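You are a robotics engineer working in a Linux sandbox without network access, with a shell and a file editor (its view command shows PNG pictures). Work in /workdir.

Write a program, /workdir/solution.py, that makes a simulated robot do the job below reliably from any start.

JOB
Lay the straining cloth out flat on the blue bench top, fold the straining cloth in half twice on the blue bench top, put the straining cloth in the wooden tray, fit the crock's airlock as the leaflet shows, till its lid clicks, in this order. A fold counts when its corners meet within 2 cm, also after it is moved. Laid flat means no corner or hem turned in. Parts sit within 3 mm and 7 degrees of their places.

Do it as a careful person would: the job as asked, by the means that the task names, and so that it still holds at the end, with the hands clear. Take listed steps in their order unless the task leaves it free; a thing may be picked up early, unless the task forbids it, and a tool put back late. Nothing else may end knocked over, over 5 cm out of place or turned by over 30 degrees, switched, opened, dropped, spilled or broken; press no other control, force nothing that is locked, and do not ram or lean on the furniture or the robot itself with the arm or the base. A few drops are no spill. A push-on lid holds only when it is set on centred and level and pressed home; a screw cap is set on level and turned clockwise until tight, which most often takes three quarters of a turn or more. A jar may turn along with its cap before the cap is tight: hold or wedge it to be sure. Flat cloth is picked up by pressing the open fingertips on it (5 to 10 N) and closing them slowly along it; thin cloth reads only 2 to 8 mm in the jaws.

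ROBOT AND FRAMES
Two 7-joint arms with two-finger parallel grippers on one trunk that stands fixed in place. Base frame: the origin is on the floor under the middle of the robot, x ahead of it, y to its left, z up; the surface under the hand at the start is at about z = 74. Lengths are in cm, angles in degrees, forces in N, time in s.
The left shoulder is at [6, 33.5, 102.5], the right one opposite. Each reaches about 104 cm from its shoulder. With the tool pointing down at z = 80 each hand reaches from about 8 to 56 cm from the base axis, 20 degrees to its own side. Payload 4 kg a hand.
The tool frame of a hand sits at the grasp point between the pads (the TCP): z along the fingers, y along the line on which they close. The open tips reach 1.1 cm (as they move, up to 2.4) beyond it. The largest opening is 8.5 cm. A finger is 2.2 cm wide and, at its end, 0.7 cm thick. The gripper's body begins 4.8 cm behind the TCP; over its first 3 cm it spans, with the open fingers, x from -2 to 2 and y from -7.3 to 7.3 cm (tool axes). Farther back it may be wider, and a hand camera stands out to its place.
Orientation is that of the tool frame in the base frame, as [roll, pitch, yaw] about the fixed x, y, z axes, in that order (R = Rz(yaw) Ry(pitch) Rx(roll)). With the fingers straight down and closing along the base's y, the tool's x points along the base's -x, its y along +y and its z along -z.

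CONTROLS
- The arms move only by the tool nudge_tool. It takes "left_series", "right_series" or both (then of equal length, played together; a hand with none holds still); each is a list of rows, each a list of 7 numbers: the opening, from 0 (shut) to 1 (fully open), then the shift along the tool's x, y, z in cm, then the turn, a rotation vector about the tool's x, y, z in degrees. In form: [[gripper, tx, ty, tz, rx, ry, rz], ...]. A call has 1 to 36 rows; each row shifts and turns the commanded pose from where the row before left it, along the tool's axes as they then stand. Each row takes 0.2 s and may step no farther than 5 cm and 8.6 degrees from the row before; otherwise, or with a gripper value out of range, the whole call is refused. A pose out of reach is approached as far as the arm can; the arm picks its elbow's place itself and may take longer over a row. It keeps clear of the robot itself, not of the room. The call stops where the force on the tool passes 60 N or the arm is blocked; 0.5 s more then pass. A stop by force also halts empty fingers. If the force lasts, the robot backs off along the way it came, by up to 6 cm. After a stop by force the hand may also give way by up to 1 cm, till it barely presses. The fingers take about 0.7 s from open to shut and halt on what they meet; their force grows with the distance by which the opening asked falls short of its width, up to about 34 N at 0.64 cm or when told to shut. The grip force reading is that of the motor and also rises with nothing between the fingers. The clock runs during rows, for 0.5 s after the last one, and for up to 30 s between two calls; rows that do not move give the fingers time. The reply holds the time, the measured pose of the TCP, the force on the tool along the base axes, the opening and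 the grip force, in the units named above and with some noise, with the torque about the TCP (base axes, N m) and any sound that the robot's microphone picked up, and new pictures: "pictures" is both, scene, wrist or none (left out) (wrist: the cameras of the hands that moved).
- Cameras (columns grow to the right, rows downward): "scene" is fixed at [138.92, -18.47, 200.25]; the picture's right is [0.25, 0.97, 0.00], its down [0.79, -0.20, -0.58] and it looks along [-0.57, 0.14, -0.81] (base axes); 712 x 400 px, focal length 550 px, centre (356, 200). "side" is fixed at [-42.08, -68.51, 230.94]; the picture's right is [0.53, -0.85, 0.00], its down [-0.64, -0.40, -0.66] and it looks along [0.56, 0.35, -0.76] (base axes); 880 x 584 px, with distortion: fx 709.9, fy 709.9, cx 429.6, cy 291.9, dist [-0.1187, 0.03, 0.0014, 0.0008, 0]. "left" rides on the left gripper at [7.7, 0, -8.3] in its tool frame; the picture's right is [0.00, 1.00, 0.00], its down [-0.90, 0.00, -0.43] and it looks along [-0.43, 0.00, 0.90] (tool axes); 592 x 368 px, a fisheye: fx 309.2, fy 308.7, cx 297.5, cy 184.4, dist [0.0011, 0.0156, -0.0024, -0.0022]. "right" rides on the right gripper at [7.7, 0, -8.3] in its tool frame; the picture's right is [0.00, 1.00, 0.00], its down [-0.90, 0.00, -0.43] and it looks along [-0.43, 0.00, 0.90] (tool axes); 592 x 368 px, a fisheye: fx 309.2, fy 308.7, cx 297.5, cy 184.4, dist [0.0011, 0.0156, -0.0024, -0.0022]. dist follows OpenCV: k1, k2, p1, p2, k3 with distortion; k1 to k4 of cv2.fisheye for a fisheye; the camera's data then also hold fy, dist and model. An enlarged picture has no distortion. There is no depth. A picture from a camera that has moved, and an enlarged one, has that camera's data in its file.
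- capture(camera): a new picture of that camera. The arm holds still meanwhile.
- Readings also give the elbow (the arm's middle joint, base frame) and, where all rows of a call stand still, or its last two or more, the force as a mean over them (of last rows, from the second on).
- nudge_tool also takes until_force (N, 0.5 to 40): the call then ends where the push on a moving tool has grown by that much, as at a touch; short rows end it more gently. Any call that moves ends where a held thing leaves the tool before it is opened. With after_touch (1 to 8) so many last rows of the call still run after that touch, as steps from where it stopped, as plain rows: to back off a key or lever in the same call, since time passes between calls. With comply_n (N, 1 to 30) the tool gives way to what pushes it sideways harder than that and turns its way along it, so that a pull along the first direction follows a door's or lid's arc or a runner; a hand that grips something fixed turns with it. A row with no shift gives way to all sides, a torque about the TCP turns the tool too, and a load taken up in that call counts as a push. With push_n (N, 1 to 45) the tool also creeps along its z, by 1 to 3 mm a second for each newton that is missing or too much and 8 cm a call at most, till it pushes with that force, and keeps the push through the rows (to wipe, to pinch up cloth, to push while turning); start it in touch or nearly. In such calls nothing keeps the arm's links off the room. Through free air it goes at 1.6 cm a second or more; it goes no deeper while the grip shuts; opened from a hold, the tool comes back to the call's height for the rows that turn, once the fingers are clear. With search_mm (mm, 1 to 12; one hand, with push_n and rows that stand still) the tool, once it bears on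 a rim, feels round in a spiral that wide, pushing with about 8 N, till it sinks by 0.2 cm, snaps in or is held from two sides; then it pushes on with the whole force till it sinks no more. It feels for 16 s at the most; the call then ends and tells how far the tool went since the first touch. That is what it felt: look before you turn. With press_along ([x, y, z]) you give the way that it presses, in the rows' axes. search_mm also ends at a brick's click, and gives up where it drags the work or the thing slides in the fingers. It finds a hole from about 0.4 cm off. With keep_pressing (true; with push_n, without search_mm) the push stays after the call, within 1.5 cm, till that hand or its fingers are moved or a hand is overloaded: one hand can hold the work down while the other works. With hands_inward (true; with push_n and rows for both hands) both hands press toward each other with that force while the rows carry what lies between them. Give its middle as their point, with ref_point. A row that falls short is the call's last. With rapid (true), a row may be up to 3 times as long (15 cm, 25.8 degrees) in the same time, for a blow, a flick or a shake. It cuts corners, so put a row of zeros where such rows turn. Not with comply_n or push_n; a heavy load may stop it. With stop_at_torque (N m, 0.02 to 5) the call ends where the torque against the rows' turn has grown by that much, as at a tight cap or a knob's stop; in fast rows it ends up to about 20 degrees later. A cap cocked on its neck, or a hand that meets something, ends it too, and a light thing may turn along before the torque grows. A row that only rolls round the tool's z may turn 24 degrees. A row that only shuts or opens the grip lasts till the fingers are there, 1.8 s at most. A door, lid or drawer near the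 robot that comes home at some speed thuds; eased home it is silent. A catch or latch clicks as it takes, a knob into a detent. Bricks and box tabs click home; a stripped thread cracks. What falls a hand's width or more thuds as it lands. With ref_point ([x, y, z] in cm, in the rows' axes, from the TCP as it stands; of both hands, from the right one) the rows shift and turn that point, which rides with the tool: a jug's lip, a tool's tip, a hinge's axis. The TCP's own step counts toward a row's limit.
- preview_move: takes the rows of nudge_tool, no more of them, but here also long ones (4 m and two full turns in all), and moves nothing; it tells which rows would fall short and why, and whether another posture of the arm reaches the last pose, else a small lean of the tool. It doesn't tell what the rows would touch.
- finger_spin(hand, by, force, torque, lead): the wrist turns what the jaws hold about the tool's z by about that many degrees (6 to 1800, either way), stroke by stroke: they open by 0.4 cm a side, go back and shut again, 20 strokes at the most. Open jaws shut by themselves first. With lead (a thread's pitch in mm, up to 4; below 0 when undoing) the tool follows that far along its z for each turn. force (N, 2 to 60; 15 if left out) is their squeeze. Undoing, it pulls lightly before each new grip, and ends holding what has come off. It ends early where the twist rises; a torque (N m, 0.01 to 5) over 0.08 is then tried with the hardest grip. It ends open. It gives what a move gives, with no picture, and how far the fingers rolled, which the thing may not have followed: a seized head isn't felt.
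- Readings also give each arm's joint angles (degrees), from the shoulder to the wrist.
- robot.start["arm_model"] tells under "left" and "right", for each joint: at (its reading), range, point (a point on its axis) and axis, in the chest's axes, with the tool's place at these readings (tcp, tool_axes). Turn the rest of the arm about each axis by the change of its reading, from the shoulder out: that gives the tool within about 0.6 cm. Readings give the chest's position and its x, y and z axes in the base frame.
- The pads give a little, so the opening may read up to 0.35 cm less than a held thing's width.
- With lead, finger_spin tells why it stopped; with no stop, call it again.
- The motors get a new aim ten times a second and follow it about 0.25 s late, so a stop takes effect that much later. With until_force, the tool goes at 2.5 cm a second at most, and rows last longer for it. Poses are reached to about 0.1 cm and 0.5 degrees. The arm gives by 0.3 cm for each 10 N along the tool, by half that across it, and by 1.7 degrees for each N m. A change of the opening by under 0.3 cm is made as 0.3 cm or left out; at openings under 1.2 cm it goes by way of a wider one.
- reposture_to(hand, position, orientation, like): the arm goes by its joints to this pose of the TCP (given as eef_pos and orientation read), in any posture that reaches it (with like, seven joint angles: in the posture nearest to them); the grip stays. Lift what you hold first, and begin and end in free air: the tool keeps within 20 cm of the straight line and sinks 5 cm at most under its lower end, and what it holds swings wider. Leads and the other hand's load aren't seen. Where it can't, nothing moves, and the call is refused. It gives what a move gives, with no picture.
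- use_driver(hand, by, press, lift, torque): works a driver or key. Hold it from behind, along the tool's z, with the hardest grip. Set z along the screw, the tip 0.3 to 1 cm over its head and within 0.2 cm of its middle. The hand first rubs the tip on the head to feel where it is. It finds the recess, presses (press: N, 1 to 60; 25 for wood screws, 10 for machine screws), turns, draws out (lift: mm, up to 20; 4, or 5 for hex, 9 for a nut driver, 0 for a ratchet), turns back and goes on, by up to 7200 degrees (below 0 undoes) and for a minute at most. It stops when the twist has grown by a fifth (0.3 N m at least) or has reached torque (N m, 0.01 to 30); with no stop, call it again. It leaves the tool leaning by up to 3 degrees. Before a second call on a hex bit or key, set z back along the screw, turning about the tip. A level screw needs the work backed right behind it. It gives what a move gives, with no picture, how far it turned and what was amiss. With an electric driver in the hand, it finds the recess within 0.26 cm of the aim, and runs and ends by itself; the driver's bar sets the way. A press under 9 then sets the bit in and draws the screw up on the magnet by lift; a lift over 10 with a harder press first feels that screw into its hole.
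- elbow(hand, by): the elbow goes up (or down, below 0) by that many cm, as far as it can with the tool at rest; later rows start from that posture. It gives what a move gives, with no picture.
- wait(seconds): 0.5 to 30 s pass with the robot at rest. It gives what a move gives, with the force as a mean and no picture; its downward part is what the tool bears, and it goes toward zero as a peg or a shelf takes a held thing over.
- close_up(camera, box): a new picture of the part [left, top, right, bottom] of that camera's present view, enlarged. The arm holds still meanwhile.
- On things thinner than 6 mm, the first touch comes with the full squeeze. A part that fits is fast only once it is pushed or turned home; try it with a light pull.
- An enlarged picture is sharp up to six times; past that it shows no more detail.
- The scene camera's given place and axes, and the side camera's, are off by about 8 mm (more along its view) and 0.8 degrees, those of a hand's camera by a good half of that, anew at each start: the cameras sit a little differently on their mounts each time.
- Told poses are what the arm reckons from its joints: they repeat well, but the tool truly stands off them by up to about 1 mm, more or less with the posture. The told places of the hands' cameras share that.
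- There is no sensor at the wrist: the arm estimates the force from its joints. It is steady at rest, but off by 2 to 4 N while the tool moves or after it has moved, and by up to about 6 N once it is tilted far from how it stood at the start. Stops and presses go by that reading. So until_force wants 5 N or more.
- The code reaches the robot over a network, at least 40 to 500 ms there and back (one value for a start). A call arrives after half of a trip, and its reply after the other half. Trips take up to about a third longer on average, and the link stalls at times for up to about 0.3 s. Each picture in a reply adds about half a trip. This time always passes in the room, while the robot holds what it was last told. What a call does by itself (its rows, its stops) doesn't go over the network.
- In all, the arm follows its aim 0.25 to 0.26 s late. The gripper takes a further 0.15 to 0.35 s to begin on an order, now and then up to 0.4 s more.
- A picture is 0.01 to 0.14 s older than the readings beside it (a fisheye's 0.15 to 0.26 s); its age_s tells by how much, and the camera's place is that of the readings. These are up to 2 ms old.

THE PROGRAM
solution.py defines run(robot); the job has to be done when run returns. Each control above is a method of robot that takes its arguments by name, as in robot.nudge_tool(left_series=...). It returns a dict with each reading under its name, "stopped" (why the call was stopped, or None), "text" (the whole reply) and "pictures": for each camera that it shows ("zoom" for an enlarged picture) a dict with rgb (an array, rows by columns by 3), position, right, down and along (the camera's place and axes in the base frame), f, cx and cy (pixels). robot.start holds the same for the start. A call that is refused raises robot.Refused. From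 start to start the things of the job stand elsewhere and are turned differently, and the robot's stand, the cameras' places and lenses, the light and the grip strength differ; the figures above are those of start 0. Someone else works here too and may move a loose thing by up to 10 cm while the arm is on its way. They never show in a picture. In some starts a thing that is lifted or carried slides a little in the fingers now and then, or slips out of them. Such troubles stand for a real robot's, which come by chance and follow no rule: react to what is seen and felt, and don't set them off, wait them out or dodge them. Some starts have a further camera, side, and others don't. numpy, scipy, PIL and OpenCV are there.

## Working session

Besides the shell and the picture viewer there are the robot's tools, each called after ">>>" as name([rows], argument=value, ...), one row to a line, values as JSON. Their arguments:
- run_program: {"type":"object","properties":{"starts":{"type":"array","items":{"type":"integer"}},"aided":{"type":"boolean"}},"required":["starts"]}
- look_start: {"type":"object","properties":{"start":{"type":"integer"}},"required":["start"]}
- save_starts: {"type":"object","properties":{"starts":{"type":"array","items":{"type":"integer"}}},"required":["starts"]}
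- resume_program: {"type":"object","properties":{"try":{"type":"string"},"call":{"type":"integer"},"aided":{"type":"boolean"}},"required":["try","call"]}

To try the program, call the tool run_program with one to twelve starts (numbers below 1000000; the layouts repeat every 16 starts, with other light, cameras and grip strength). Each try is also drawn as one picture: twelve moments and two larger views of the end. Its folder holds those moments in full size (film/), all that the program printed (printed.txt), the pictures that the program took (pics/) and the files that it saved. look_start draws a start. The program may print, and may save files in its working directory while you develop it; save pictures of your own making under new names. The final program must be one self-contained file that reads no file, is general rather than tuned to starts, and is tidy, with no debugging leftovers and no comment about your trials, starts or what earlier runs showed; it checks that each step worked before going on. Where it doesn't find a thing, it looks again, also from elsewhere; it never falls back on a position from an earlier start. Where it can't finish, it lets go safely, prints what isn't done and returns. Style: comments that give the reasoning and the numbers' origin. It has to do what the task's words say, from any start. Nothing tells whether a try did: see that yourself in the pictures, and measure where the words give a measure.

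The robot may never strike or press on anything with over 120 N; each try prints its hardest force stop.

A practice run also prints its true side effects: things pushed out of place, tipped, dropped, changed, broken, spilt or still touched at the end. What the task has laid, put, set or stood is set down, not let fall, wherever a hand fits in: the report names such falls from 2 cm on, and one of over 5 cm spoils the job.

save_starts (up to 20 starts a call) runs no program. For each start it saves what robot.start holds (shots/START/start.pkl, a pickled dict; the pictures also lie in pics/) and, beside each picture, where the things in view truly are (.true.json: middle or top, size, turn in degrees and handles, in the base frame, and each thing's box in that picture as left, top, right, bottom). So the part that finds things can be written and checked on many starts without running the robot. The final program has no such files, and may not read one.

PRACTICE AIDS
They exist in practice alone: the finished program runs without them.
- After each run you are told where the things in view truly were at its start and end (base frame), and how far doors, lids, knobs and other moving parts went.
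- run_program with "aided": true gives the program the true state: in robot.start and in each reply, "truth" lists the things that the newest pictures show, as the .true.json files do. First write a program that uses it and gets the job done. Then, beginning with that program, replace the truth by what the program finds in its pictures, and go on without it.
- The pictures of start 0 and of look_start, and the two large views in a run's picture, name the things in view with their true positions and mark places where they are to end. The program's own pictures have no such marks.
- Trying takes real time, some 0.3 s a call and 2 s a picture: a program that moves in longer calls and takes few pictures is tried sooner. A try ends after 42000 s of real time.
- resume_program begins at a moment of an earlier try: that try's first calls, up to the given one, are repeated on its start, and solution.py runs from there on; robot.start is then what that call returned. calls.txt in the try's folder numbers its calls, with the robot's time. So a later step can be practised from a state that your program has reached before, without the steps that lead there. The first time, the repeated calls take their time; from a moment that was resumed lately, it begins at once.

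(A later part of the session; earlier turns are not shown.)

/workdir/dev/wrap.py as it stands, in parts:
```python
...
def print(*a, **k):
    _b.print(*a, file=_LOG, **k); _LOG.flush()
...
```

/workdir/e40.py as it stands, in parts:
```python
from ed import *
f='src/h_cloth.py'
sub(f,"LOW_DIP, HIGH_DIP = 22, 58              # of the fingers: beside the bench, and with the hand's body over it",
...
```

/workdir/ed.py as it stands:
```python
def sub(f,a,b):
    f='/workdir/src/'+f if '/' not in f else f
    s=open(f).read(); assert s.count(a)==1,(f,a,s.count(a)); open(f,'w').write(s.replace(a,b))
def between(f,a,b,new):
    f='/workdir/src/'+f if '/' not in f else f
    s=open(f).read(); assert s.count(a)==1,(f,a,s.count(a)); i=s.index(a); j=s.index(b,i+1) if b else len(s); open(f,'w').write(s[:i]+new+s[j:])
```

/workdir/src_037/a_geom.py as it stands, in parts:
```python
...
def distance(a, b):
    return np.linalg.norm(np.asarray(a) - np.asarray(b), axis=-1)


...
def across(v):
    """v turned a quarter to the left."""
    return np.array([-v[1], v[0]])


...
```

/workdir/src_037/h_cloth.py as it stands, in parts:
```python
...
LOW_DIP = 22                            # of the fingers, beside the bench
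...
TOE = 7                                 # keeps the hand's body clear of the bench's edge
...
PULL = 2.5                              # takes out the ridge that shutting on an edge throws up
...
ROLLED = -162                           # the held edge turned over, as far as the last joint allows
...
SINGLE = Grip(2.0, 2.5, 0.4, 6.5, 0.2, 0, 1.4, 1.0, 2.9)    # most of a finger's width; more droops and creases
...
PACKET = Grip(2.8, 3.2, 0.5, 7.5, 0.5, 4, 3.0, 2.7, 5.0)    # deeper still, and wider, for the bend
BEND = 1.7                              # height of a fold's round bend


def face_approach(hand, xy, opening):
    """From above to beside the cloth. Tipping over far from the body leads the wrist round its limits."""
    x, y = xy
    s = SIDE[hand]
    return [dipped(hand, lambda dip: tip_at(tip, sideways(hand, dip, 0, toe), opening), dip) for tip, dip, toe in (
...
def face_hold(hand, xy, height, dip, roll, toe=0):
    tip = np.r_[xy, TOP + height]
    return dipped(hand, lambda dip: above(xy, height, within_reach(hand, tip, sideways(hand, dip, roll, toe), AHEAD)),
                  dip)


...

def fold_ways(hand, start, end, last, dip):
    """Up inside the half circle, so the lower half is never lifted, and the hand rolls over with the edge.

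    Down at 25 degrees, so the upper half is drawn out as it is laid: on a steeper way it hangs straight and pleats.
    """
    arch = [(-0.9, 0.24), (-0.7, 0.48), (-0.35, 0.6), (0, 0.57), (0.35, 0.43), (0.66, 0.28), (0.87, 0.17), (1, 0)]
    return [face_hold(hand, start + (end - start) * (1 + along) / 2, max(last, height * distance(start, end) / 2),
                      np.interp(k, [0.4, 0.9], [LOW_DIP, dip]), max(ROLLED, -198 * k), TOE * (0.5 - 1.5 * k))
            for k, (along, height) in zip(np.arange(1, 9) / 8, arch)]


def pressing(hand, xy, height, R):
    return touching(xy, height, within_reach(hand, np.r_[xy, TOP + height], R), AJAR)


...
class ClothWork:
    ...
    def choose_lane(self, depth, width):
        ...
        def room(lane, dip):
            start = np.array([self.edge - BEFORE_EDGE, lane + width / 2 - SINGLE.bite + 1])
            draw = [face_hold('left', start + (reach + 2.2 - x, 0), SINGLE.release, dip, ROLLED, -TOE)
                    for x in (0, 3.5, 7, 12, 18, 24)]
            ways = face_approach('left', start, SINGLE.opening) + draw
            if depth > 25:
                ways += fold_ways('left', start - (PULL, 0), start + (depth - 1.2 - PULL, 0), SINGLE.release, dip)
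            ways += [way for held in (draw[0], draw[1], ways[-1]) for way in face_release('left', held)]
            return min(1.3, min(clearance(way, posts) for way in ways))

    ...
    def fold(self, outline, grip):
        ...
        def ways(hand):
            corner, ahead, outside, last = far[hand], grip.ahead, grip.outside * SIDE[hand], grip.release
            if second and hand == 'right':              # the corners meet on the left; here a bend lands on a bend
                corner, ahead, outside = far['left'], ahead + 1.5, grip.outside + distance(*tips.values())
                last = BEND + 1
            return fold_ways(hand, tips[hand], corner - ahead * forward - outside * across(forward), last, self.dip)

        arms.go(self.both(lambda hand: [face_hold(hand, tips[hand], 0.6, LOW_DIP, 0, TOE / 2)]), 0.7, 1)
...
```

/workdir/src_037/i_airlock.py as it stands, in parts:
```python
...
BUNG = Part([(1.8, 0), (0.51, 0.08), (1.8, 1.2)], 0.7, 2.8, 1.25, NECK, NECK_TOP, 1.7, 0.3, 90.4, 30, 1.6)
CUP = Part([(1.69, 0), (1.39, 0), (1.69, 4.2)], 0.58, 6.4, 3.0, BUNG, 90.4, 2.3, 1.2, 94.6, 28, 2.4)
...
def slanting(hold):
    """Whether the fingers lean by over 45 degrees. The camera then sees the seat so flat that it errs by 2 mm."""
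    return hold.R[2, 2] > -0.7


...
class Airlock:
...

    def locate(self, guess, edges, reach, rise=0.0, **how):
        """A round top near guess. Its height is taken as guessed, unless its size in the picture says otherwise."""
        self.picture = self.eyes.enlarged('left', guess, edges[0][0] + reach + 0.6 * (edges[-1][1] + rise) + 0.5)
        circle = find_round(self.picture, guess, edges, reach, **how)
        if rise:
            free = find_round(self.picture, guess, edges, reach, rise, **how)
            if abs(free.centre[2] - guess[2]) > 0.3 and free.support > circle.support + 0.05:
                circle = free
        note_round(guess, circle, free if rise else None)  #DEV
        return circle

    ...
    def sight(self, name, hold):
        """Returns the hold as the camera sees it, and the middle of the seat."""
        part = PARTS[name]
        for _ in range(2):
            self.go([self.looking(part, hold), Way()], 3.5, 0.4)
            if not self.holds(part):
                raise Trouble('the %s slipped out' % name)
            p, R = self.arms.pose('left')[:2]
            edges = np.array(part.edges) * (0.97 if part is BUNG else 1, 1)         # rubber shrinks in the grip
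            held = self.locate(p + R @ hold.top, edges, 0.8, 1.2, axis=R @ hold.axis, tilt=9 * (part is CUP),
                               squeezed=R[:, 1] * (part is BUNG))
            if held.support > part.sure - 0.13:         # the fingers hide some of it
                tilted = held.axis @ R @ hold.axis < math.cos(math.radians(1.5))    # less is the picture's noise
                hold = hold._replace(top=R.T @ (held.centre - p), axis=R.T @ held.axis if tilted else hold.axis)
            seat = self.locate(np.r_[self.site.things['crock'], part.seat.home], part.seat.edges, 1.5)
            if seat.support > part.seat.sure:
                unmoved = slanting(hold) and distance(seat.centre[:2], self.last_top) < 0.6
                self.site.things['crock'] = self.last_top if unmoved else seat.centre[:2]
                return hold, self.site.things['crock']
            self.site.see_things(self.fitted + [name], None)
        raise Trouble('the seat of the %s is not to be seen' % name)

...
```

```bash
cd /workdir; cat src/e_circle.py; cat > t58.py <<'E'
import re,glob,numpy as np,sys
np.set_printoptions(precision=2,suppress=True,linewidth=200,sign='+')
for f in sorted(sum([glob.glob('runs/%s_*/log.txt'%r) for r in sys.argv[1:]],[])):
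    L=open(f).read().split('\n')
    for i,l in enumerate(L):
        if l.startswith('ROUND') and "'free'" in l and 'sight' in L[i-1]:
            g,c,ax=[np.array(x.split(),float) for x in re.findall(r'\[([-\d\. ]+)\]',l)[:3]]
            s=float(re.search(r'\] ([\d\.]+) \(',l).group(1))
            m=re.search(r"array\(\[(.*?)\]\), ([\d\.]+)\)",l); fr=np.array(m.group(1).split(','),float); fs=float(m.group(2))
            t=re.search(r"\[\('(.*?)', (\[.*?\]), (\[.*?\])",l)
            nxt=next((x for x in L[i:i+12] if x.startswith('sunk')),'')
            if fs>s+0.05 or abs(c[2]-g[2])>0.01:
                print(f[5:17],t.group(1)[-6:] if t else '', 'dz %+.2f'%(fr[2]-g[2]),'sup %.2f %.2f'%(s,fs),'fixed-true',c[:2]-eval(t.group(2))[:2] if t else '', 'free-true',fr[:2]-eval(t.group(2))[:2] if t else '', 'ax',ax[:2], nxt[:18])
E
python3 t58.py 037 | tail -50
```

```text
Circle = namedtuple('Circle', 'centre axis support')


def find_round(picture, guess, edges, reach, rise=0.0, tilt=0.0, axis=UP, squeezed=np.zeros(3)):
    """The top of a round thing within reach of guess, rise of its height and tilt degrees of the axis.

    edges are its circles, as radius and depth under the top; of a lower one, only the arc that faces the camera
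    shows. Their size in the picture gives their distance, so the height need not be known. Of rubber that is
    squeezed out of round, only what lies within 0.8 cm of its middle in that direction is used.
    """
    light = cv2.GaussianBlur(np.log(picture.rgb.astype(np.float32) + 20), (0, 0), picture.data['f'] / 900)
    ray = np.asarray(guess) - picture.position
    sides = np.array([unit(np.cross(axis, LEFT)), unit(np.cross(axis, np.cross(axis, LEFT)))])
    spokes, radii, depths = (np.array(column) for column in zip(*[
        (spoke, radius, depth) for radius, depth in edges for spoke in (heading(a) @ sides for a in range(0, 360, 6))
        if (depth < 0.5 or -ray @ spoke > radius + 0.5) and abs(spoke @ squeezed) * radius < 0.8]))

    def support(states, width):
        """A state is a shift in x and y, a rise along the line of sight and two slopes."""
        centres = guess + np.c_[states[:, :2], np.zeros(len(states))] + states[:, 2:3] * ray / ray[2]
        slopes = states[:, 3:] @ sides
        middles = centres[:, None] - depths[:, None] * (axis + slopes)[:, None]
        sloped = spokes - (slopes @ spokes.T)[..., None] * axis
        inner, outer = (cv2.remap(light, picture.project(middles + sloped * (radii[:, None] + offset)).astype('f'),
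                                  None, cv2.INTER_LINEAR, borderMode=cv2.BORDER_REPLICATE)
                        for offset in (-width, width))
        step = np.linalg.norm(outer - inner, axis=2)
        return centres, (step / (step + 0.15)).mean(1)

    shifts, levels, slope = grid(reach, 0.07), int(rise / 0.3), math.radians(tilt)
    states = np.array([(*shift, 0.3 * level, 0, 0) for level in range(-levels, levels + 1) for shift in shifts])
    state = states[np.concatenate([support(some, 0.06)[1] for some in np.array_split(states, 20)]).argmax()]
    if tilt:
        states = state + np.pad(grid(slope, 0.015), ((0, 0), (3, 0)))
        state = states[support(states, 0.06)[1].argmax()]
    limits = np.array([reach + 0.1, reach + 0.1, rise, slope, slope])
    steps = np.array(np.meshgrid(*[[0, -1, 1] if limit else [0] for limit in limits])).reshape(5, -1).T
    for size in 0.8 ** np.arange(14):
        states = np.clip(state + steps * size * (0.04, 0.04, 0.15, 0.02, 0.02), -limits, limits)
        centres, scores = support(states, 0.035)
        state = states[scores.argmax()]
    return Circle(centres[scores.argmax()], unit(axis + state[3:] @ sides), scores.max())


037_start306  float dz -0.34 sup 0.81 0.81 fixed-true [-0.25 +0.04] free-true [-0.25 +0.04] ax [-0.01 -0.  ] sunk float 2.86 [-
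037_start307 ck lid dz -0.19 sup 0.69 0.79 fixed-true [+0.06 -0.01] free-true [-0.02 +0.  ] ax [+0.   -0.01] sunk lid 0.48 [ 0.
037_start311 k ring dz -0.18 sup 0.61 0.72 fixed-true [+0.01 -0.09] free-true [-0.07 -0.1 ] ax [-0. -0.] sunk ring 2.29 [-0
037_start311  float dz -0.38 sup 0.81 0.81 fixed-true [-0.05 -0.08] free-true [-0.05 -0.08] ax [+0. +0.] sunk float 2.92 [-
037_start311 ck lid dz -0.27 sup 0.65 0.82 fixed-true [+0.11 -0.09] free-true [+0.   -0.08] ax [+0. +0.] sunk lid 0.51 [-0.
037_start314 ck lid dz -0.23 sup 0.65 0.82 fixed-true [+0.   -0.09] free-true [-0.11 -0.09] ax [+0. -0.] sunk lid 0.37 [ 0.
037_start315 ck cup dz -0.29 sup 0.58 0.66 fixed-true [+0.03 -0.06] free-true [-0.17 -0.02] ax [+0.02 +0.  ] sunk cup 0.03 [-0.
037_start315 ck cup dz -0.35 sup 0.66 0.66 fixed-true [-0.2  -0.04] free-true [-0.2  -0.04] ax [-0.01 +0.01] sunk cup 1.77 [-0.
037_start315 ck lid dz -0.22 sup 0.67 0.79 fixed-true [+0.03 -0.08] free-true [-0.06 -0.07] ax [+0. -0.] sunk lid 0.54 [-0.
037_start316 ck cup dz -0.24 sup 0.62 0.68 fixed-true [+0.03 -0.06] free-true [-0.18 -0.07] ax [+0.01 -0.  ] sunk cup 2.19 [-0.
037_start316 ck lid dz -0.16 sup 0.75 0.83 fixed-true [-0.01 +0.01] free-true [-0.09 +0.02] ax [-0.   -0.01] sunk lid 0.5 [ 0.0
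037_start322 ck cup dz -0.24 sup 0.72 0.85 fixed-true [-0.11 -0.05] free-true [+0.   -0.02] ax [+0.06 +0.03] sunk cup -0.19 [-0
037_start322 ck cup dz -0.25 sup 0.72 0.85 fixed-true [-0.14 -0.1 ] free-true [-0.03 -0.07] ax [+0.05 +0.04] sunk cup -0.19 [-0
037_start322 ck cup dz -0.27 sup 0.71 0.85 fixed-true [-0.12 -0.03] free-true [-0.01 -0.01] ax [-0.01 -0.01] sunk cup 0.09 [ 0.
037_start322 ck cup dz -0.24 sup 0.73 0.84 fixed-true [-0.11 -0.03] free-true [-0.01 -0.01] ax [-0. -0.] sunk cup -0.23 [-0
037_start322 ck cup dz -0.21 sup 0.76 0.85 fixed-true [-0.08 -0.11] free-true [+0.01 -0.1 ] ax [-0. -0.] sunk cup -0.23 [0.
037_start322 ck cup dz -0.24 sup 0.73 0.85 fixed-true [-0.15 -0.08] free-true [-0.05 -0.07] ax [-0.   -0.01] sunk cup -0.22 [ 0
```

```bash
cd /workdir; cat t51.py; cat t53.py; cat dev/wrap.py; ls runs/032_start218 | grep -v -E "rec|^c[0-9]"; ls runs/032_start218/pics | head -5;  ls runs/032_start218/pics | wc -l; cat runs/032_start218/printed.txt | tail -5 | cut -c1-300
```

```text
import re,glob,numpy as np,sys
np.set_printoptions(precision=1,suppress=True,linewidth=200)
known={208:1.14,209:.9,210:1.67,212:2.45,214:.86,215:1.6,216:.8,217:1.0,218:1.35,221:1.45,222:1.25,223:1.25,127:.9,124:1.15,126:1.9,119:.8,112:3.9,115:1.8,122:1.3,123:1.0,125:1.4,117:1.05,121:1.0}
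for f in sorted(sum([glob.glob('runs/%s_*/log.txt'%r) for r in sys.argv[1:]],[])):
    L=open(f).read().split('\n')
    idx=[i for i,l in enumerate(L) if l.startswith('SEEN') and i and 'see_cloth_in_tray' in L[i-1]]
    end=[l for l in L if l.startswith('CLOTH END')]
    for i in idx:
        g=re.search(r'size \[(.*?)\] gaps \[(.*?)\] sides \[(.*?)\] spill (\S+)',L[i])
        m=end and re.search(r"'own_corners': (\[\[.*?\]\])",end[0])
        st=int(re.search(r'start(\d+)',f).group(1))
        if m:
            T=np.array(eval(m.group(1))); sp=np.linalg.norm(T[:,None]-T[None],axis=-1).max(); d=np.ptp(T,axis=0)
        else: sp=known.get(st,np.nan); d=''
        print('%-14s'%f[5:17],g and 'open %s size %s gaps %s sides %s spill %s'%(L[i].split()[2],g.group(1),g.group(2),g.group(3),g.group(4)),'| %.1f'%sp,d, 'LAST' if i==idx[-1] else '')
import re,glob,numpy as np,sys
for f in sorted(sum([glob.glob('runs/%s_*/log.txt'%r) for r in sys.argv[1:]],[])):
    L=open(f).read().split('\n'); out=[]; name=None
    for i,l in enumerate(L):
        if l.startswith('sunk'): name=l.split()[1]; out.append('| %s s%s'%(name[:4],l.split()[2]))
        if 'push<seat_home' in l and re.search(r'F\[\S+ \S+ (\d+)\]',l) and int(re.search(r'F\[\S+ \S+ (\d+)\]',l).group(1))>24 and name=='bung': out.append('p%s/%s'%(re.search(r'p\[\S+ \S+ (\S+)\]',l).group(1),re.search(r'F\[\S+ \S+ (\d+)\]',l).group(1)))
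        if l.startswith('ROUND') and 'seat_home' in L[i-1]:
            g=np.array(re.search(r'guess \[(.*?)\]',l).group(1).split(),float); m=re.search(r"'free', array\(\[(.*?)\]\), (\S+?)\)",l); fr=np.array(m.group(1).split(','),float)
            out.append('%+.2f(%.1f,%s)'%(fr[2]-g[2],np.hypot(*(fr-g)[:2]),m.group(2)[1:]))
    print(f[5:17].replace('_start',' '),' '.join(out)[:260])


# ================================================================= development wrapper
import pickle, traceback, sys as _sys, time as _time, builtins as _b
np.set_printoptions(precision=2, suppress=True, linewidth=220)
_LOG = open('log.txt', 'w'); _REC = []; _P = None
def print(*a, **k):
    _b.print(*a, file=_LOG, **k); _LOG.flush()
def _where():
    f = _sys._getframe(2); names = []
    while f and f.f_code.co_name != 'run':
        if f.f_code.co_name not in ('play', 'go', 'go_warily', 'aim', 'call', '<lambda>', '_run'): names.append(f.f_code.co_name)
        f = f.f_back
    return '<'.join(names[:3])
class Proxy:
    def __init__(s, robot):
        s.r, s.start, s.Refused, s.n, s.T, s.t = robot, robot.start, robot.Refused, 0, {}, 0
        s.truth(robot.start); s.last = robot.start
    def truth(s, r):
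        s.now = {t['name'] + ('_top' if 'top' in t else ''): t for t in r.pop('truth', [])}; s.T.update(s.now)
    def __getattr__(s, name):
        def call(**k):
            s.n += 1; w = _where()
            if name == 'close_up' and 'see_cloth' in w and s.last['time'] > CLOTH_CAP: raise TimeoutError('cloth cap')
            if s.last['time'] > CAP: raise TimeoutError('cap')
            try: r = getattr(s.r, name)(**k)
            except s.r.Refused as e:
                print('  #%d %s %s REFUSED %s' % (s.n, name, w, str(e)[:300])); raise
            if r.get('pictures'):
                s.truth(r); _REC.append(dict(n=s.n, where=w, pictures=r['pictures'], truth=s.now, pose={h: (s.last[h + '_eef_pos'], s.last[h + '_orientation'], s.last[h + '_finger_gap']) for h in HANDS}))
                pickle.dump(_REC[-1], open('rec%03d.pkl' % s.n, 'wb')); _REC.pop()
                print('  #%d %s %s' % (s.n, name, w))
            elif 'left_eef_pos' in r:
                if 'truth' in r: s.truth(r); print('     NOW', _cloth())
                s.last = r; hs = [h for h in HANDS if h + '_series' in k or k.get('hand') == h]
                extra = [l[:230] for l in r['text'].split('\n') if l and not l.startswith(('left_', 'right_', 'time', 'chest', 'left joints', 'right joints', 'stops so far'))]
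                print('  #%d t%.1f %s' % (s.n, r['time'], w), *['%s p%s F%s g%.2f/%d J%s' % (h[0], np.round(r[h + '_eef_pos'], 1).tolist(), np.round(r[h + '_contact_force']).astype(int).tolist(), r[h + '_finger_gap'], r[h + '_gripper_force'], np.round(r[h + '_joint angles']).astype(int).tolist()) for h in hs], *extra, sep=' | ')
            return r
        return call
def _cloth():
    t = _P.now.get('straining cloth')
    return 'TRUE %s top %s open %s' % (t['own_corners'], t['top_z'], t['lies_open']) if t else 'no truth'
def peek(tag):
    if not PEEK: return
    cam = 'side' if 'side' in _P.start['pictures'] else 'scene'
    t = _P.T.get('straining cloth'); d = _P.start['pictures'][cam]; box = None
    if tag in ('down', 'half', 'free', 'hung', 'pinned', 'faced', 'pulled'):
        c = np.mean([_P.last[h + '_eef_pos'] for h in HANDS], 0) + ((5, 0, -4) if tag in ('faced', 'hung', 'pulled') else (-7, 0, -2))
        r = distance(*[_P.last[h + '_eef_pos'] for h in HANDS]) / 2 + 11
        q = (c - d['position']) @ np.c_[d['right'], d['down'], d['along']]; u = np.array([d['cx'], d['cy']]) + d['f'] * q[:2] / q[2]; w = d['f'] * r / q[2]
        size = np.array(d['rgb'].shape[1::-1]); lo = np.clip(u - w, 0, size - 40); box = np.r_[lo, np.clip(u + w, lo + 40, size)].astype(int).tolist()
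    if box: _P.close_up(camera=cam, box=box)
    else: _P.capture(camera=cam)
    print('PEEK', tag, _cloth())
def wrists(tag):
    if not PEEK or _sys._getframe(2).f_code.co_name == 'face_pass': return
    for h in HANDS: _P.capture(camera=h)
    print('WRIST', tag, _cloth())
def note(cloth, outline):
    print('SEEN', cloth and 'open %.2f' % cloth.open, outline and 'angle %.1f size %s gaps %s sides %s spill %.1f corners %s' % (outline.angle, outline.size, outline.gaps.round(1), (sides_of(outline) - np.tile(outline.size[::-1], 2)).round(1), outline.spill, outline.corners.round(1).tolist()), '\n    ', _cloth())
    if cloth is not None and _P.n:
        P = cloth.plan; im = P.rgb.copy(); px = lambda p: tuple(((p - P.origin) * P.density).astype(int)[::-1].tolist())
        for p in cloth.rim[::4]: cv2.circle(im, px(p), 1, (0, 0, 0), -1)
        for k in range(4 if outline else 0): cv2.line(im, px(outline.corners[k]), px(outline.corners[k - 1]), (0, 255, 0), 1)
        cv2.imwrite('c%03d.jpg' % _P.n, im[::-1, ::-1, ::-1])
FORCE = False
def force_restart(work):
    global FORCE
    if not FORCE: return
    FORCE = False; cloth = work.site.see_cloth_in_tray(); print('FORCED', _cloth())
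    work.reshuffle(cloth); peek('out')
    raise Trouble('forced')
def note_round(guess, circle, free):
    near = sorted((t for t in _P.now.values() if 'foot_top_z' in t), key=lambda t: distance(np.r_[t['centre'][:2], t['foot_top_z'][1]], guess))[:1]
    print('ROUND guess', np.array(guess), 'got', circle.centre, 'axis', circle.axis, '%.2f' % circle.support, free and ('free', free.centre, round(float(free.support), 2)), [(t['name'], t['centre'], t['foot_top_z'], t['tilt']) for t in near])
_run, _cloth_job = run, put_cloth_away
def put_cloth_away(site, to_do):
    try:
        if DO_CLOTH: _cloth_job(site, to_do)
    except Exception:
        print('CLOTH FAILED', traceback.format_exc())
    print('CLOTH END', _P.last['time'], to_do, _P.T.get('straining cloth'))
def run(robot):
    global _P
    _P = Proxy(robot)
    try: _run(_P)
    except Exception: print('CRASH', traceback.format_exc())
    print('END', _P.last['time'])
PEEK, DO_CLOTH = False, True

CLOTH_CAP, CAP = 1000, 1350
calls.txt
film
film.png
log.txt
pics
printed.txt
solution.py
000_left.json
000_left.png
000_right.json
000_right.png
000_scene.json
166
```

```bash
cd /workdir; grep -v "NOW TRUE" runs/037_start311/log.txt | grep -E "^(SEEN|FRONT|SIDES|Trouble|Laying|MISSES|The fing|Stopped|FAR)" | cut -c1-200
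```

```text
SEEN open 0.24 None 
FRONT None []
SIDES [('hem', 2.5)]
SEEN open 0.58 angle -25.0 size [39.  34.4] gaps [ 8.9  0.4  7.7 15.9] sides [ 0.7 -0.3  0.   0. ] spill 1.0 corners [[68.7, 16.6], [54.1, -15.4], [89.5, -31.1], [104.0, 0.1]] 
FRONT (np.float64(-25.0), array([39. , 26.2]), array([ 0.58,  0.32,  7.95, 12.12])) ['hem']
SEEN open 0.69 angle 0.0 size [39.  25.7] gaps [0.8 0.  0.9 8.8] sides [ 0.  0.  0. -0.] spill 0.0 corners [[40.7, 4.8], [40.9, -20.9], [79.9, -20.9], [79.7, 4.8]] 
SEEN open 0.80 angle 2.0 size [39.  34.4] gaps [7.  0.1 0.1 8.5] sides [ 0.1  0.4 -0.1  0. ] spill 0.7 corners [[44.1, 12.9], [45.0, -21.6], [84.4, -20.0], [83.0, 14.3]] 
FRONT (np.float64(1.5), array([39.  , 27.62]), array([0.14, 0.09, 0.65, 1.26])) ['hem', 'faces']
SIDES [('near', 11.5), ('right', 3.3), ('left', 6.3), ('far', 17.3)]
SEEN open 0.86 angle 7.0 size [34.4 39. ] gaps [0.2 0.2 6.3 5.1] sides [ 0.3 -0.1  0.  -0.3] spill 0.6 corners [[52.9, 7.2], [57.6, -31.8], [91.6, -27.4], [86.8, 11.3]] 
FRONT (np.float64(7.0), array([34.4 , 39.39]), array([0.22, 0.29, 6.4 , 5.22])) ['hem', 'faces', 'right']
SEEN open 0.83 angle 0.0 size [34.4 38.2] gaps [0.4 0.4 6.6 5.4] sides [0. 0. 0. 0.] spill 0.0 corners [[40.4, 5.9], [40.6, -32.3], [75.0, -32.3], [74.8, 5.9]] 
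SEEN open 1.02 angle -1.5 size [34.4 39. ] gaps [0.1 0.2 0.1 0.2] sides [0.2 0.  0.4 0.3] spill 0.5 corners [[45.0, 7.8], [44.1, -31.5], [78.6, -32.7], [79.6, 6.7]] 
SEEN open 0.98 angle -0.5 size [34.4 39. ] gaps [0.7 0.6 0.2 0.2] sides [-0.6  0.3  0.6 -0.2] spill 0.4 corners [[40.9, 6.6], [40.3, -31.8], [74.9, -33.0], [75.1, 6.6]] 
The fingers missed a corner.
SEEN open 0.99 angle -0.5 size [34.4 39. ] gaps [0.6 0.4 0.1 0.3] sides [ 0.4  0.1  0.6 -0.5] spill 0.4 corners [[41.0, 6.8], [40.4, -32.6], [74.9, -33.0], [74.9, 6.7]] 
SEEN open 1.01 angle -1.0 size [34.4 39. ] gaps [0.2 0.2 0.1 0.3] sides [ 0.7  0.  -0.8  0.4] spill 0.6 corners [[45.4, 7.6], [45.1, -32.2], [79.6, -31.9], [80.2, 6.3]] 
SEEN open 0.99 angle -0.5 size [34.4 39. ] gaps [0.6 0.5 0.2 0.3] sides [-0.6  0.3  0.8 -0.2] spill 0.6 corners [[40.5, 6.6], [39.8, -31.8], [74.5, -33.0], [74.7, 6.7]] 
FAR left [71.54  6.31] was [74.74  6.71] TRUE [[72.0, -33.3, 74.4], [65.9, -32.4, 81.6], [66.2, 5.4, 81.1], [71.8, 6.0, 74.3]] top 81.6 open 0.56
FAR right [ 72.07 -33.45] was [ 74.47 -33.05] TRUE [[72.0, -33.3, 74.4], [65.9, -32.4, 81.6], [66.2, 5.3, 81.0], [71.8, 6.0, 74.3]] top 81.6 open 0.56
SEEN open 0.51 angle 1.0 size [17.2 39. ] gaps [0.2 0.  0.  0.1] sides [ 1.3 -0.2  0.5 -0.3] spill 1.0 corners [[55.1, 6.5], [55.8, -33.8], [72.7, -33.3], [72.1, 6.1]] 
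MISSES [1.53 0.52 0.46 0.49] [0.54 0.65]
SEEN open 0.50 angle -1.0 size [39.  17.2] gaps [0.  0.3 0.1 0.1] sides [-0.4  0.9 -0.2  0.2] spill 0.6 corners [[46.5, 6.6], [45.3, -10.1], [85.2, -10.9], [85.7, 6.1]] 
SEEN open 0.50 angle 0.0 size [39.  17.2] gaps [0.5 0.1 0.1 0. ] sides [-0.4 -0.  -0.3  0.3] spill 0.7 corners [[40.0, 6.3], [40.0, -10.5], [79.0, -10.6], [79.3, 6.3]] 
FAR left [76.4   6.19] was [79.3   6.29] TRUE [[76.8, 5.7, 74.3], [76.4, 5.7, 74.6], [69.0, 4.3, 82.1], [68.9, 4.3, 82.2]] top 82.7 open 0.27
SEEN open 0.23 angle -2.0 size [19.5 17.2] gaps [0.2 0.3 0.1 0.2] sides [-0.1 -1.6 -0.1 -1.5] spill 0.5 corners [[58.8, 6.0], [58.1, -11.1], [76.0, -11.3], [76.8, 5.8]] 
MISSES [ 0.19 -2.13 -1.97] [0.51]
Trouble with the cloth after 441 s: the fold has a pleat.
SEEN open 0.24 None 
FRONT None []
SIDES [('hem', 2.8)]
SEEN open 0.43 None 
FRONT None ['hem']
SIDES [('hem', 2.2)]
SEEN open 0.35 None 
FRONT None ['hem', 'hem']
SIDES [('hem', 7.3)]
SEEN open 0.36 None 
FRONT None ['hem', 'hem', 'hem']
SIDES [('hem', 2.0)]
SEEN open 0.35 None 
FRONT None ['hem', 'hem', 'hem', 'hem']
SEEN open 0.17 None 
FRONT None ['hem', 'hem', 'hem', 'hem', 'lift']
SIDES []
SEEN open 0.20 None 
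FRONT None ['hem', 'hem', 'hem', 'hem', 'lift', None]
SIDES [('hem', 8.9)]
SEEN open 0.42 None 
FRONT None ['hem', 'hem', 'hem', 'hem', 'lift', None, 'hem']
SIDES [('hem', 4.6)]
SEEN open 0.54 angle 9.0 size [39.  34.4] gaps [ 0.3 12.  13.7  4.9] sides [-0.1  0.   0.   0.2] spill 0.4 corners [[50.8, -1.2], [56.4, -35.0], [94.9, -28.9], [89.5, 5.1]] 
FRONT None ['hem', 'hem', 'hem', 'hem', 'lift', None, 'hem', 'hem']
SIDES [('near', 16.4), ('right', 22.5), ('left', 9.1), ('far', 20.3)]
SEEN open 0.68 angle -11.5 size [34.4 39. ] gaps [9.3 0.2 5.7 8.3] sides [0. 0. 0. 0.] spill 0.2 corners [[59.6, 14.6], [51.8, -23.7], [85.6, -30.5], [93.3, 7.7]] 
FRONT (np.float64(-13.5), array([34.4 , 30.06]), array([0.39, 0.31, 6.19, 7.54])) ['hem', 'hem', 'hem', 'hem', 'lift', None, 'hem', 'hem', 'left']
SEEN open 0.69 angle -1.0 size [34.4  30.23] gaps [0.3 0.5 6.2 6.7] sides [0. 0. 0. 0.] spill 0.0 corners [[40.9, 6.1], [40.6, -24.2], [75.0, -24.8], [75.2, 5.5]] 
SEEN open 0.83 angle 0.0 size [34.4 39. ] gaps [5.1 0.2 0.  9.3] sides [-0.4 -0.1  0.1 -0. ] spill 1.5 corners [[44.3, 16.5], [44.4, -22.1], [78.7, -22.6], [78.7, 16.5]] 
FRONT (np.float64(0.5), array([34.4 , 33.52]), array([0.29, 0.23, 0.08, 4.49])) ['hem', 'hem', 'hem', 'hem', 'lift', None, 'hem', 'hem', 'left', 'faces']
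SIDES [('near', 9.2), ('right', 3.1), ('left', 5.6), ('far', 18.1)]
SEEN open 0.88 angle 9.5 size [39.  34.4] gaps [0.1 0.2 6.6 4. ] sides [ 0.3 -0.4 -2.2 -0.3] spill 0.5 corners [[47.4, 4.9], [53.2, -29.3], [91.2, -22.9], [85.9, 8.8]] 
FRONT (np.float64(9.5), array([39.  , 34.92]), array([0.35, 0.37, 6.87, 5.47])) ['hem', 'hem', 'hem', 'hem', 'lift', None, 'hem', 'hem', 'left', 'faces', 'right']
SEEN open 0.86 angle 0.0 size [39.  33.8] gaps [0.  0.8 7.3 5.5] sides [0. 0. 0. 0.] spill 0.0 corners [[40.5, 5.1], [40.3, -28.7], [79.3, -28.7], [79.5, 5.1]] 
SEEN open 1.02 angle -2.0 size [39.  34.4] gaps [0.1 0.3 0.3 0.1] sides [-0.   0.5  0.   0.3] spill 0.5 corners [[45.0, 8.7], [43.6, -25.7], [83.1, -27.2], [84.2, 7.2]] 
SEEN open 0.99 angle 0.0 size [39.  34.4] gaps [0.2 0.1 0.2 0.1] sides [-0.4 -0.8  0.1 -0.2] spill 0.7 corners [[40.8, 7.1], [41.5, -26.9], [79.7, -27.0], [79.5, 7.4]] 
FAR left [76.73  7.62] was [79.53  7.42] TRUE [[77.3, 7.3, 74.3], [77.2, -27.2, 74.8], [69.7, -26.7, 82.1], [70.2, 5.9, 81.7]] top 82.1 open 0.54
FAR right [ 77.49 -27.45] was [ 79.69 -27.05] TRUE [[77.3, 7.3, 74.2], [77.2, -27.2, 74.8], [69.7, -26.7, 82.1], [70.2, 5.8, 81.7]] top 82.1 open 0.54
```

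```bash
cd /workdir; cat > e60.py <<'E'
from ed import *
f='src/h_cloth.py'
between(f,'def fold_ways(','def pressing(','''def fold_ways(hand, start, end, last, dip, arch):
    """Up inside the half circle, so the lower half is never lifted, and the hand rolls over with the edge."""
    return [face_hold(hand, start + (end - start) * (1 + along) / 2, max(last, height * distance(start, end) / 2),
                      np.interp(k, [0.4, 0.9], [LOW_DIP, dip]), max(ROLLED, -198 * k), TOE * (0.5 - 1.5 * k))
            for k, along, height in zip(np.arange(1, 9) / 8, ARCH_ALONG, arch)]


''')
sub(f,"""BEND = 1.7                              # height of a fold's round bend
""","""BEND = 1.7                              # height of a fold's round bend

# The way of the held edge through a fold, from the crease and in radii of the half circle round it.
ARCH_ALONG = -0.9, -0.7, -0.35, 0, 0.35, 0.66, 0.87, 1
HIGH_ARCH = 0.24, 0.56, 0.82, 0.93, 0.74, 0.44, 0.2, 0      # single cloth: a flatter way drags its lower half along
LOW_ARCH = 0.24, 0.48, 0.6, 0.57, 0.43, 0.28, 0.17, 0       # double cloth: on a steeper way down it pleats
""")
sub(f,"""                ways += fold_ways('left', start - (PULL, 0), start + (depth - 1.2 - PULL, 0), SINGLE.release, dip)
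""","""                start[0] -= PULL
                ways += fold_ways('left', start, start + (depth - 1.2, 0), SINGLE.release, dip, LOW_ARCH)
""")
sub(f,"""            return fold_ways(hand, tips[hand], corner - ahead * forward - outside * across(forward), last, self.dip)
""","""            return fold_ways(hand, tips[hand], corner - ahead * forward - outside * across(forward), last, self.dip,
                             LOW_ARCH if second else HIGH_ARCH)
""")
f='src/i_airlock.py'
sub(f,'''    def locate(self, guess, edges, reach, rise=0.0, **how):
        """A round top near guess. Its height is taken as guessed, unless its size in the picture says otherwise."""
''','''    def locate(self, guess, edges, reach, rise=0.0, trust=0.3, **how):
        """A round top near guess. Its height is taken as guessed, unless its size says it is off by over trust."""
''')
sub(f,"abs(free.centre[2] - guess[2]) > 0.3 and","abs(free.centre[2] - guess[2]) > trust and")
sub(f,"""            held = self.locate(p + R @ hold.top, edges, 0.8, 1.2, axis=R @ hold.axis, tilt=9 * (part is CUP),
                               squeezed=R[:, 1] * (part is BUNG))
""","""            held = self.locate(p + R @ hold.top, edges, 0.8, 1.2, 0.1 if slanting(hold) else 0.3,
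                               axis=R @ hold.axis, tilt=9 * (part is CUP), squeezed=R[:, 1] * (part is BUNG))
""")
E
python3 e60.py; cat ed.py; diff -r src src_037; ./mk.sh dev
```

```text
def sub(f,a,b):
    f='/workdir/src/'+f if '/' not in f else f
    s=open(f).read(); assert s.count(a)==1,(f,a,s.count(a)); open(f,'w').write(s.replace(a,b))
def between(f,a,b,new):
    f='/workdir/src/'+f if '/' not in f else f
    s=open(f).read(); assert s.count(a)==1,(f,a,s.count(a)); i=s.index(a); j=s.index(b,i+1) if b else len(s); open(f,'w').write(s[:i]+new+s[j:])
diff -r src/h_cloth.py src_037/h_cloth.py
38,42d37
< # The way of the held edge through a fold, from the crease and in radii of the half circle round it.
< ARCH_ALONG = -0.9, -0.7, -0.35, 0, 0.35, 0.66, 0.87, 1
< HIGH_ARCH = 0.24, 0.56, 0.82, 0.93, 0.74, 0.44, 0.2, 0      # single cloth: a flatter way drags its lower half along
< LOW_ARCH = 0.24, 0.48, 0.6, 0.57, 0.43, 0.28, 0.17, 0       # double cloth: on a steeper way down it pleats
< 
80,81c75,80
< def fold_ways(hand, start, end, last, dip, arch):
<     """Up inside the half circle, so the lower half is never lifted, and the hand rolls over with the edge."""
---
> def fold_ways(hand, start, end, last, dip):
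>     """Up inside the half circle, so the lower half is never lifted, and the hand rolls over with the edge.
> 
>     Down at 25 degrees, so the upper half is drawn out as it is laid: on a steeper way it hangs straight and pleats.
>     """
>     arch = [(-0.9, 0.24), (-0.7, 0.48), (-0.35, 0.6), (0, 0.57), (0.35, 0.43), (0.66, 0.28), (0.87, 0.17), (1, 0)]
84c83
<             for k, along, height in zip(np.arange(1, 9) / 8, ARCH_ALONG, arch)]
---
>             for k, (along, height) in zip(np.arange(1, 9) / 8, arch)]
155,156c154
<                 start[0] -= PULL
<                 ways += fold_ways('left', start, start + (depth - 1.2, 0), SINGLE.release, dip, LOW_ARCH)
---
>                 ways += fold_ways('left', start - (PULL, 0), start + (depth - 1.2 - PULL, 0), SINGLE.release, dip)
540,541c538
<             return fold_ways(hand, tips[hand], corner - ahead * forward - outside * across(forward), last, self.dip,
<                              LOW_ARCH if second else HIGH_ARCH)
---
>             return fold_ways(hand, tips[hand], corner - ahead * forward - outside * across(forward), last, self.dip)
diff -r src/i_airlock.py src_037/i_airlock.py
91,92c91,92
<     def locate(self, guess, edges, reach, rise=0.0, trust=0.3, **how):
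<         """A round top near guess. Its height is taken as guessed, unless its size says it is off by over trust."""
---
>     def locate(self, guess, edges, reach, rise=0.0, **how):
>         """A round top near guess. Its height is taken as guessed, unless its size in the picture says otherwise."""
97c97
<             if abs(free.centre[2] - guess[2]) > trust and free.support > circle.support + 0.05:
---
>             if abs(free.centre[2] - guess[2]) > 0.3 and free.support > circle.support + 0.05:
319,320c319,320
<             held = self.locate(p + R @ hold.top, edges, 0.8, 1.2, 0.1 if slanting(hold) else 0.3,
<                                axis=R @ hold.axis, tilt=9 * (part is CUP), squeezed=R[:, 1] * (part is BUNG))
---
>             held = self.locate(p + R @ hold.top, edges, 0.8, 1.2, axis=R @ hold.axis, tilt=9 * (part is CUP),
>                                squeezed=R[:, 1] * (part is BUNG))
2246 solution.py
```

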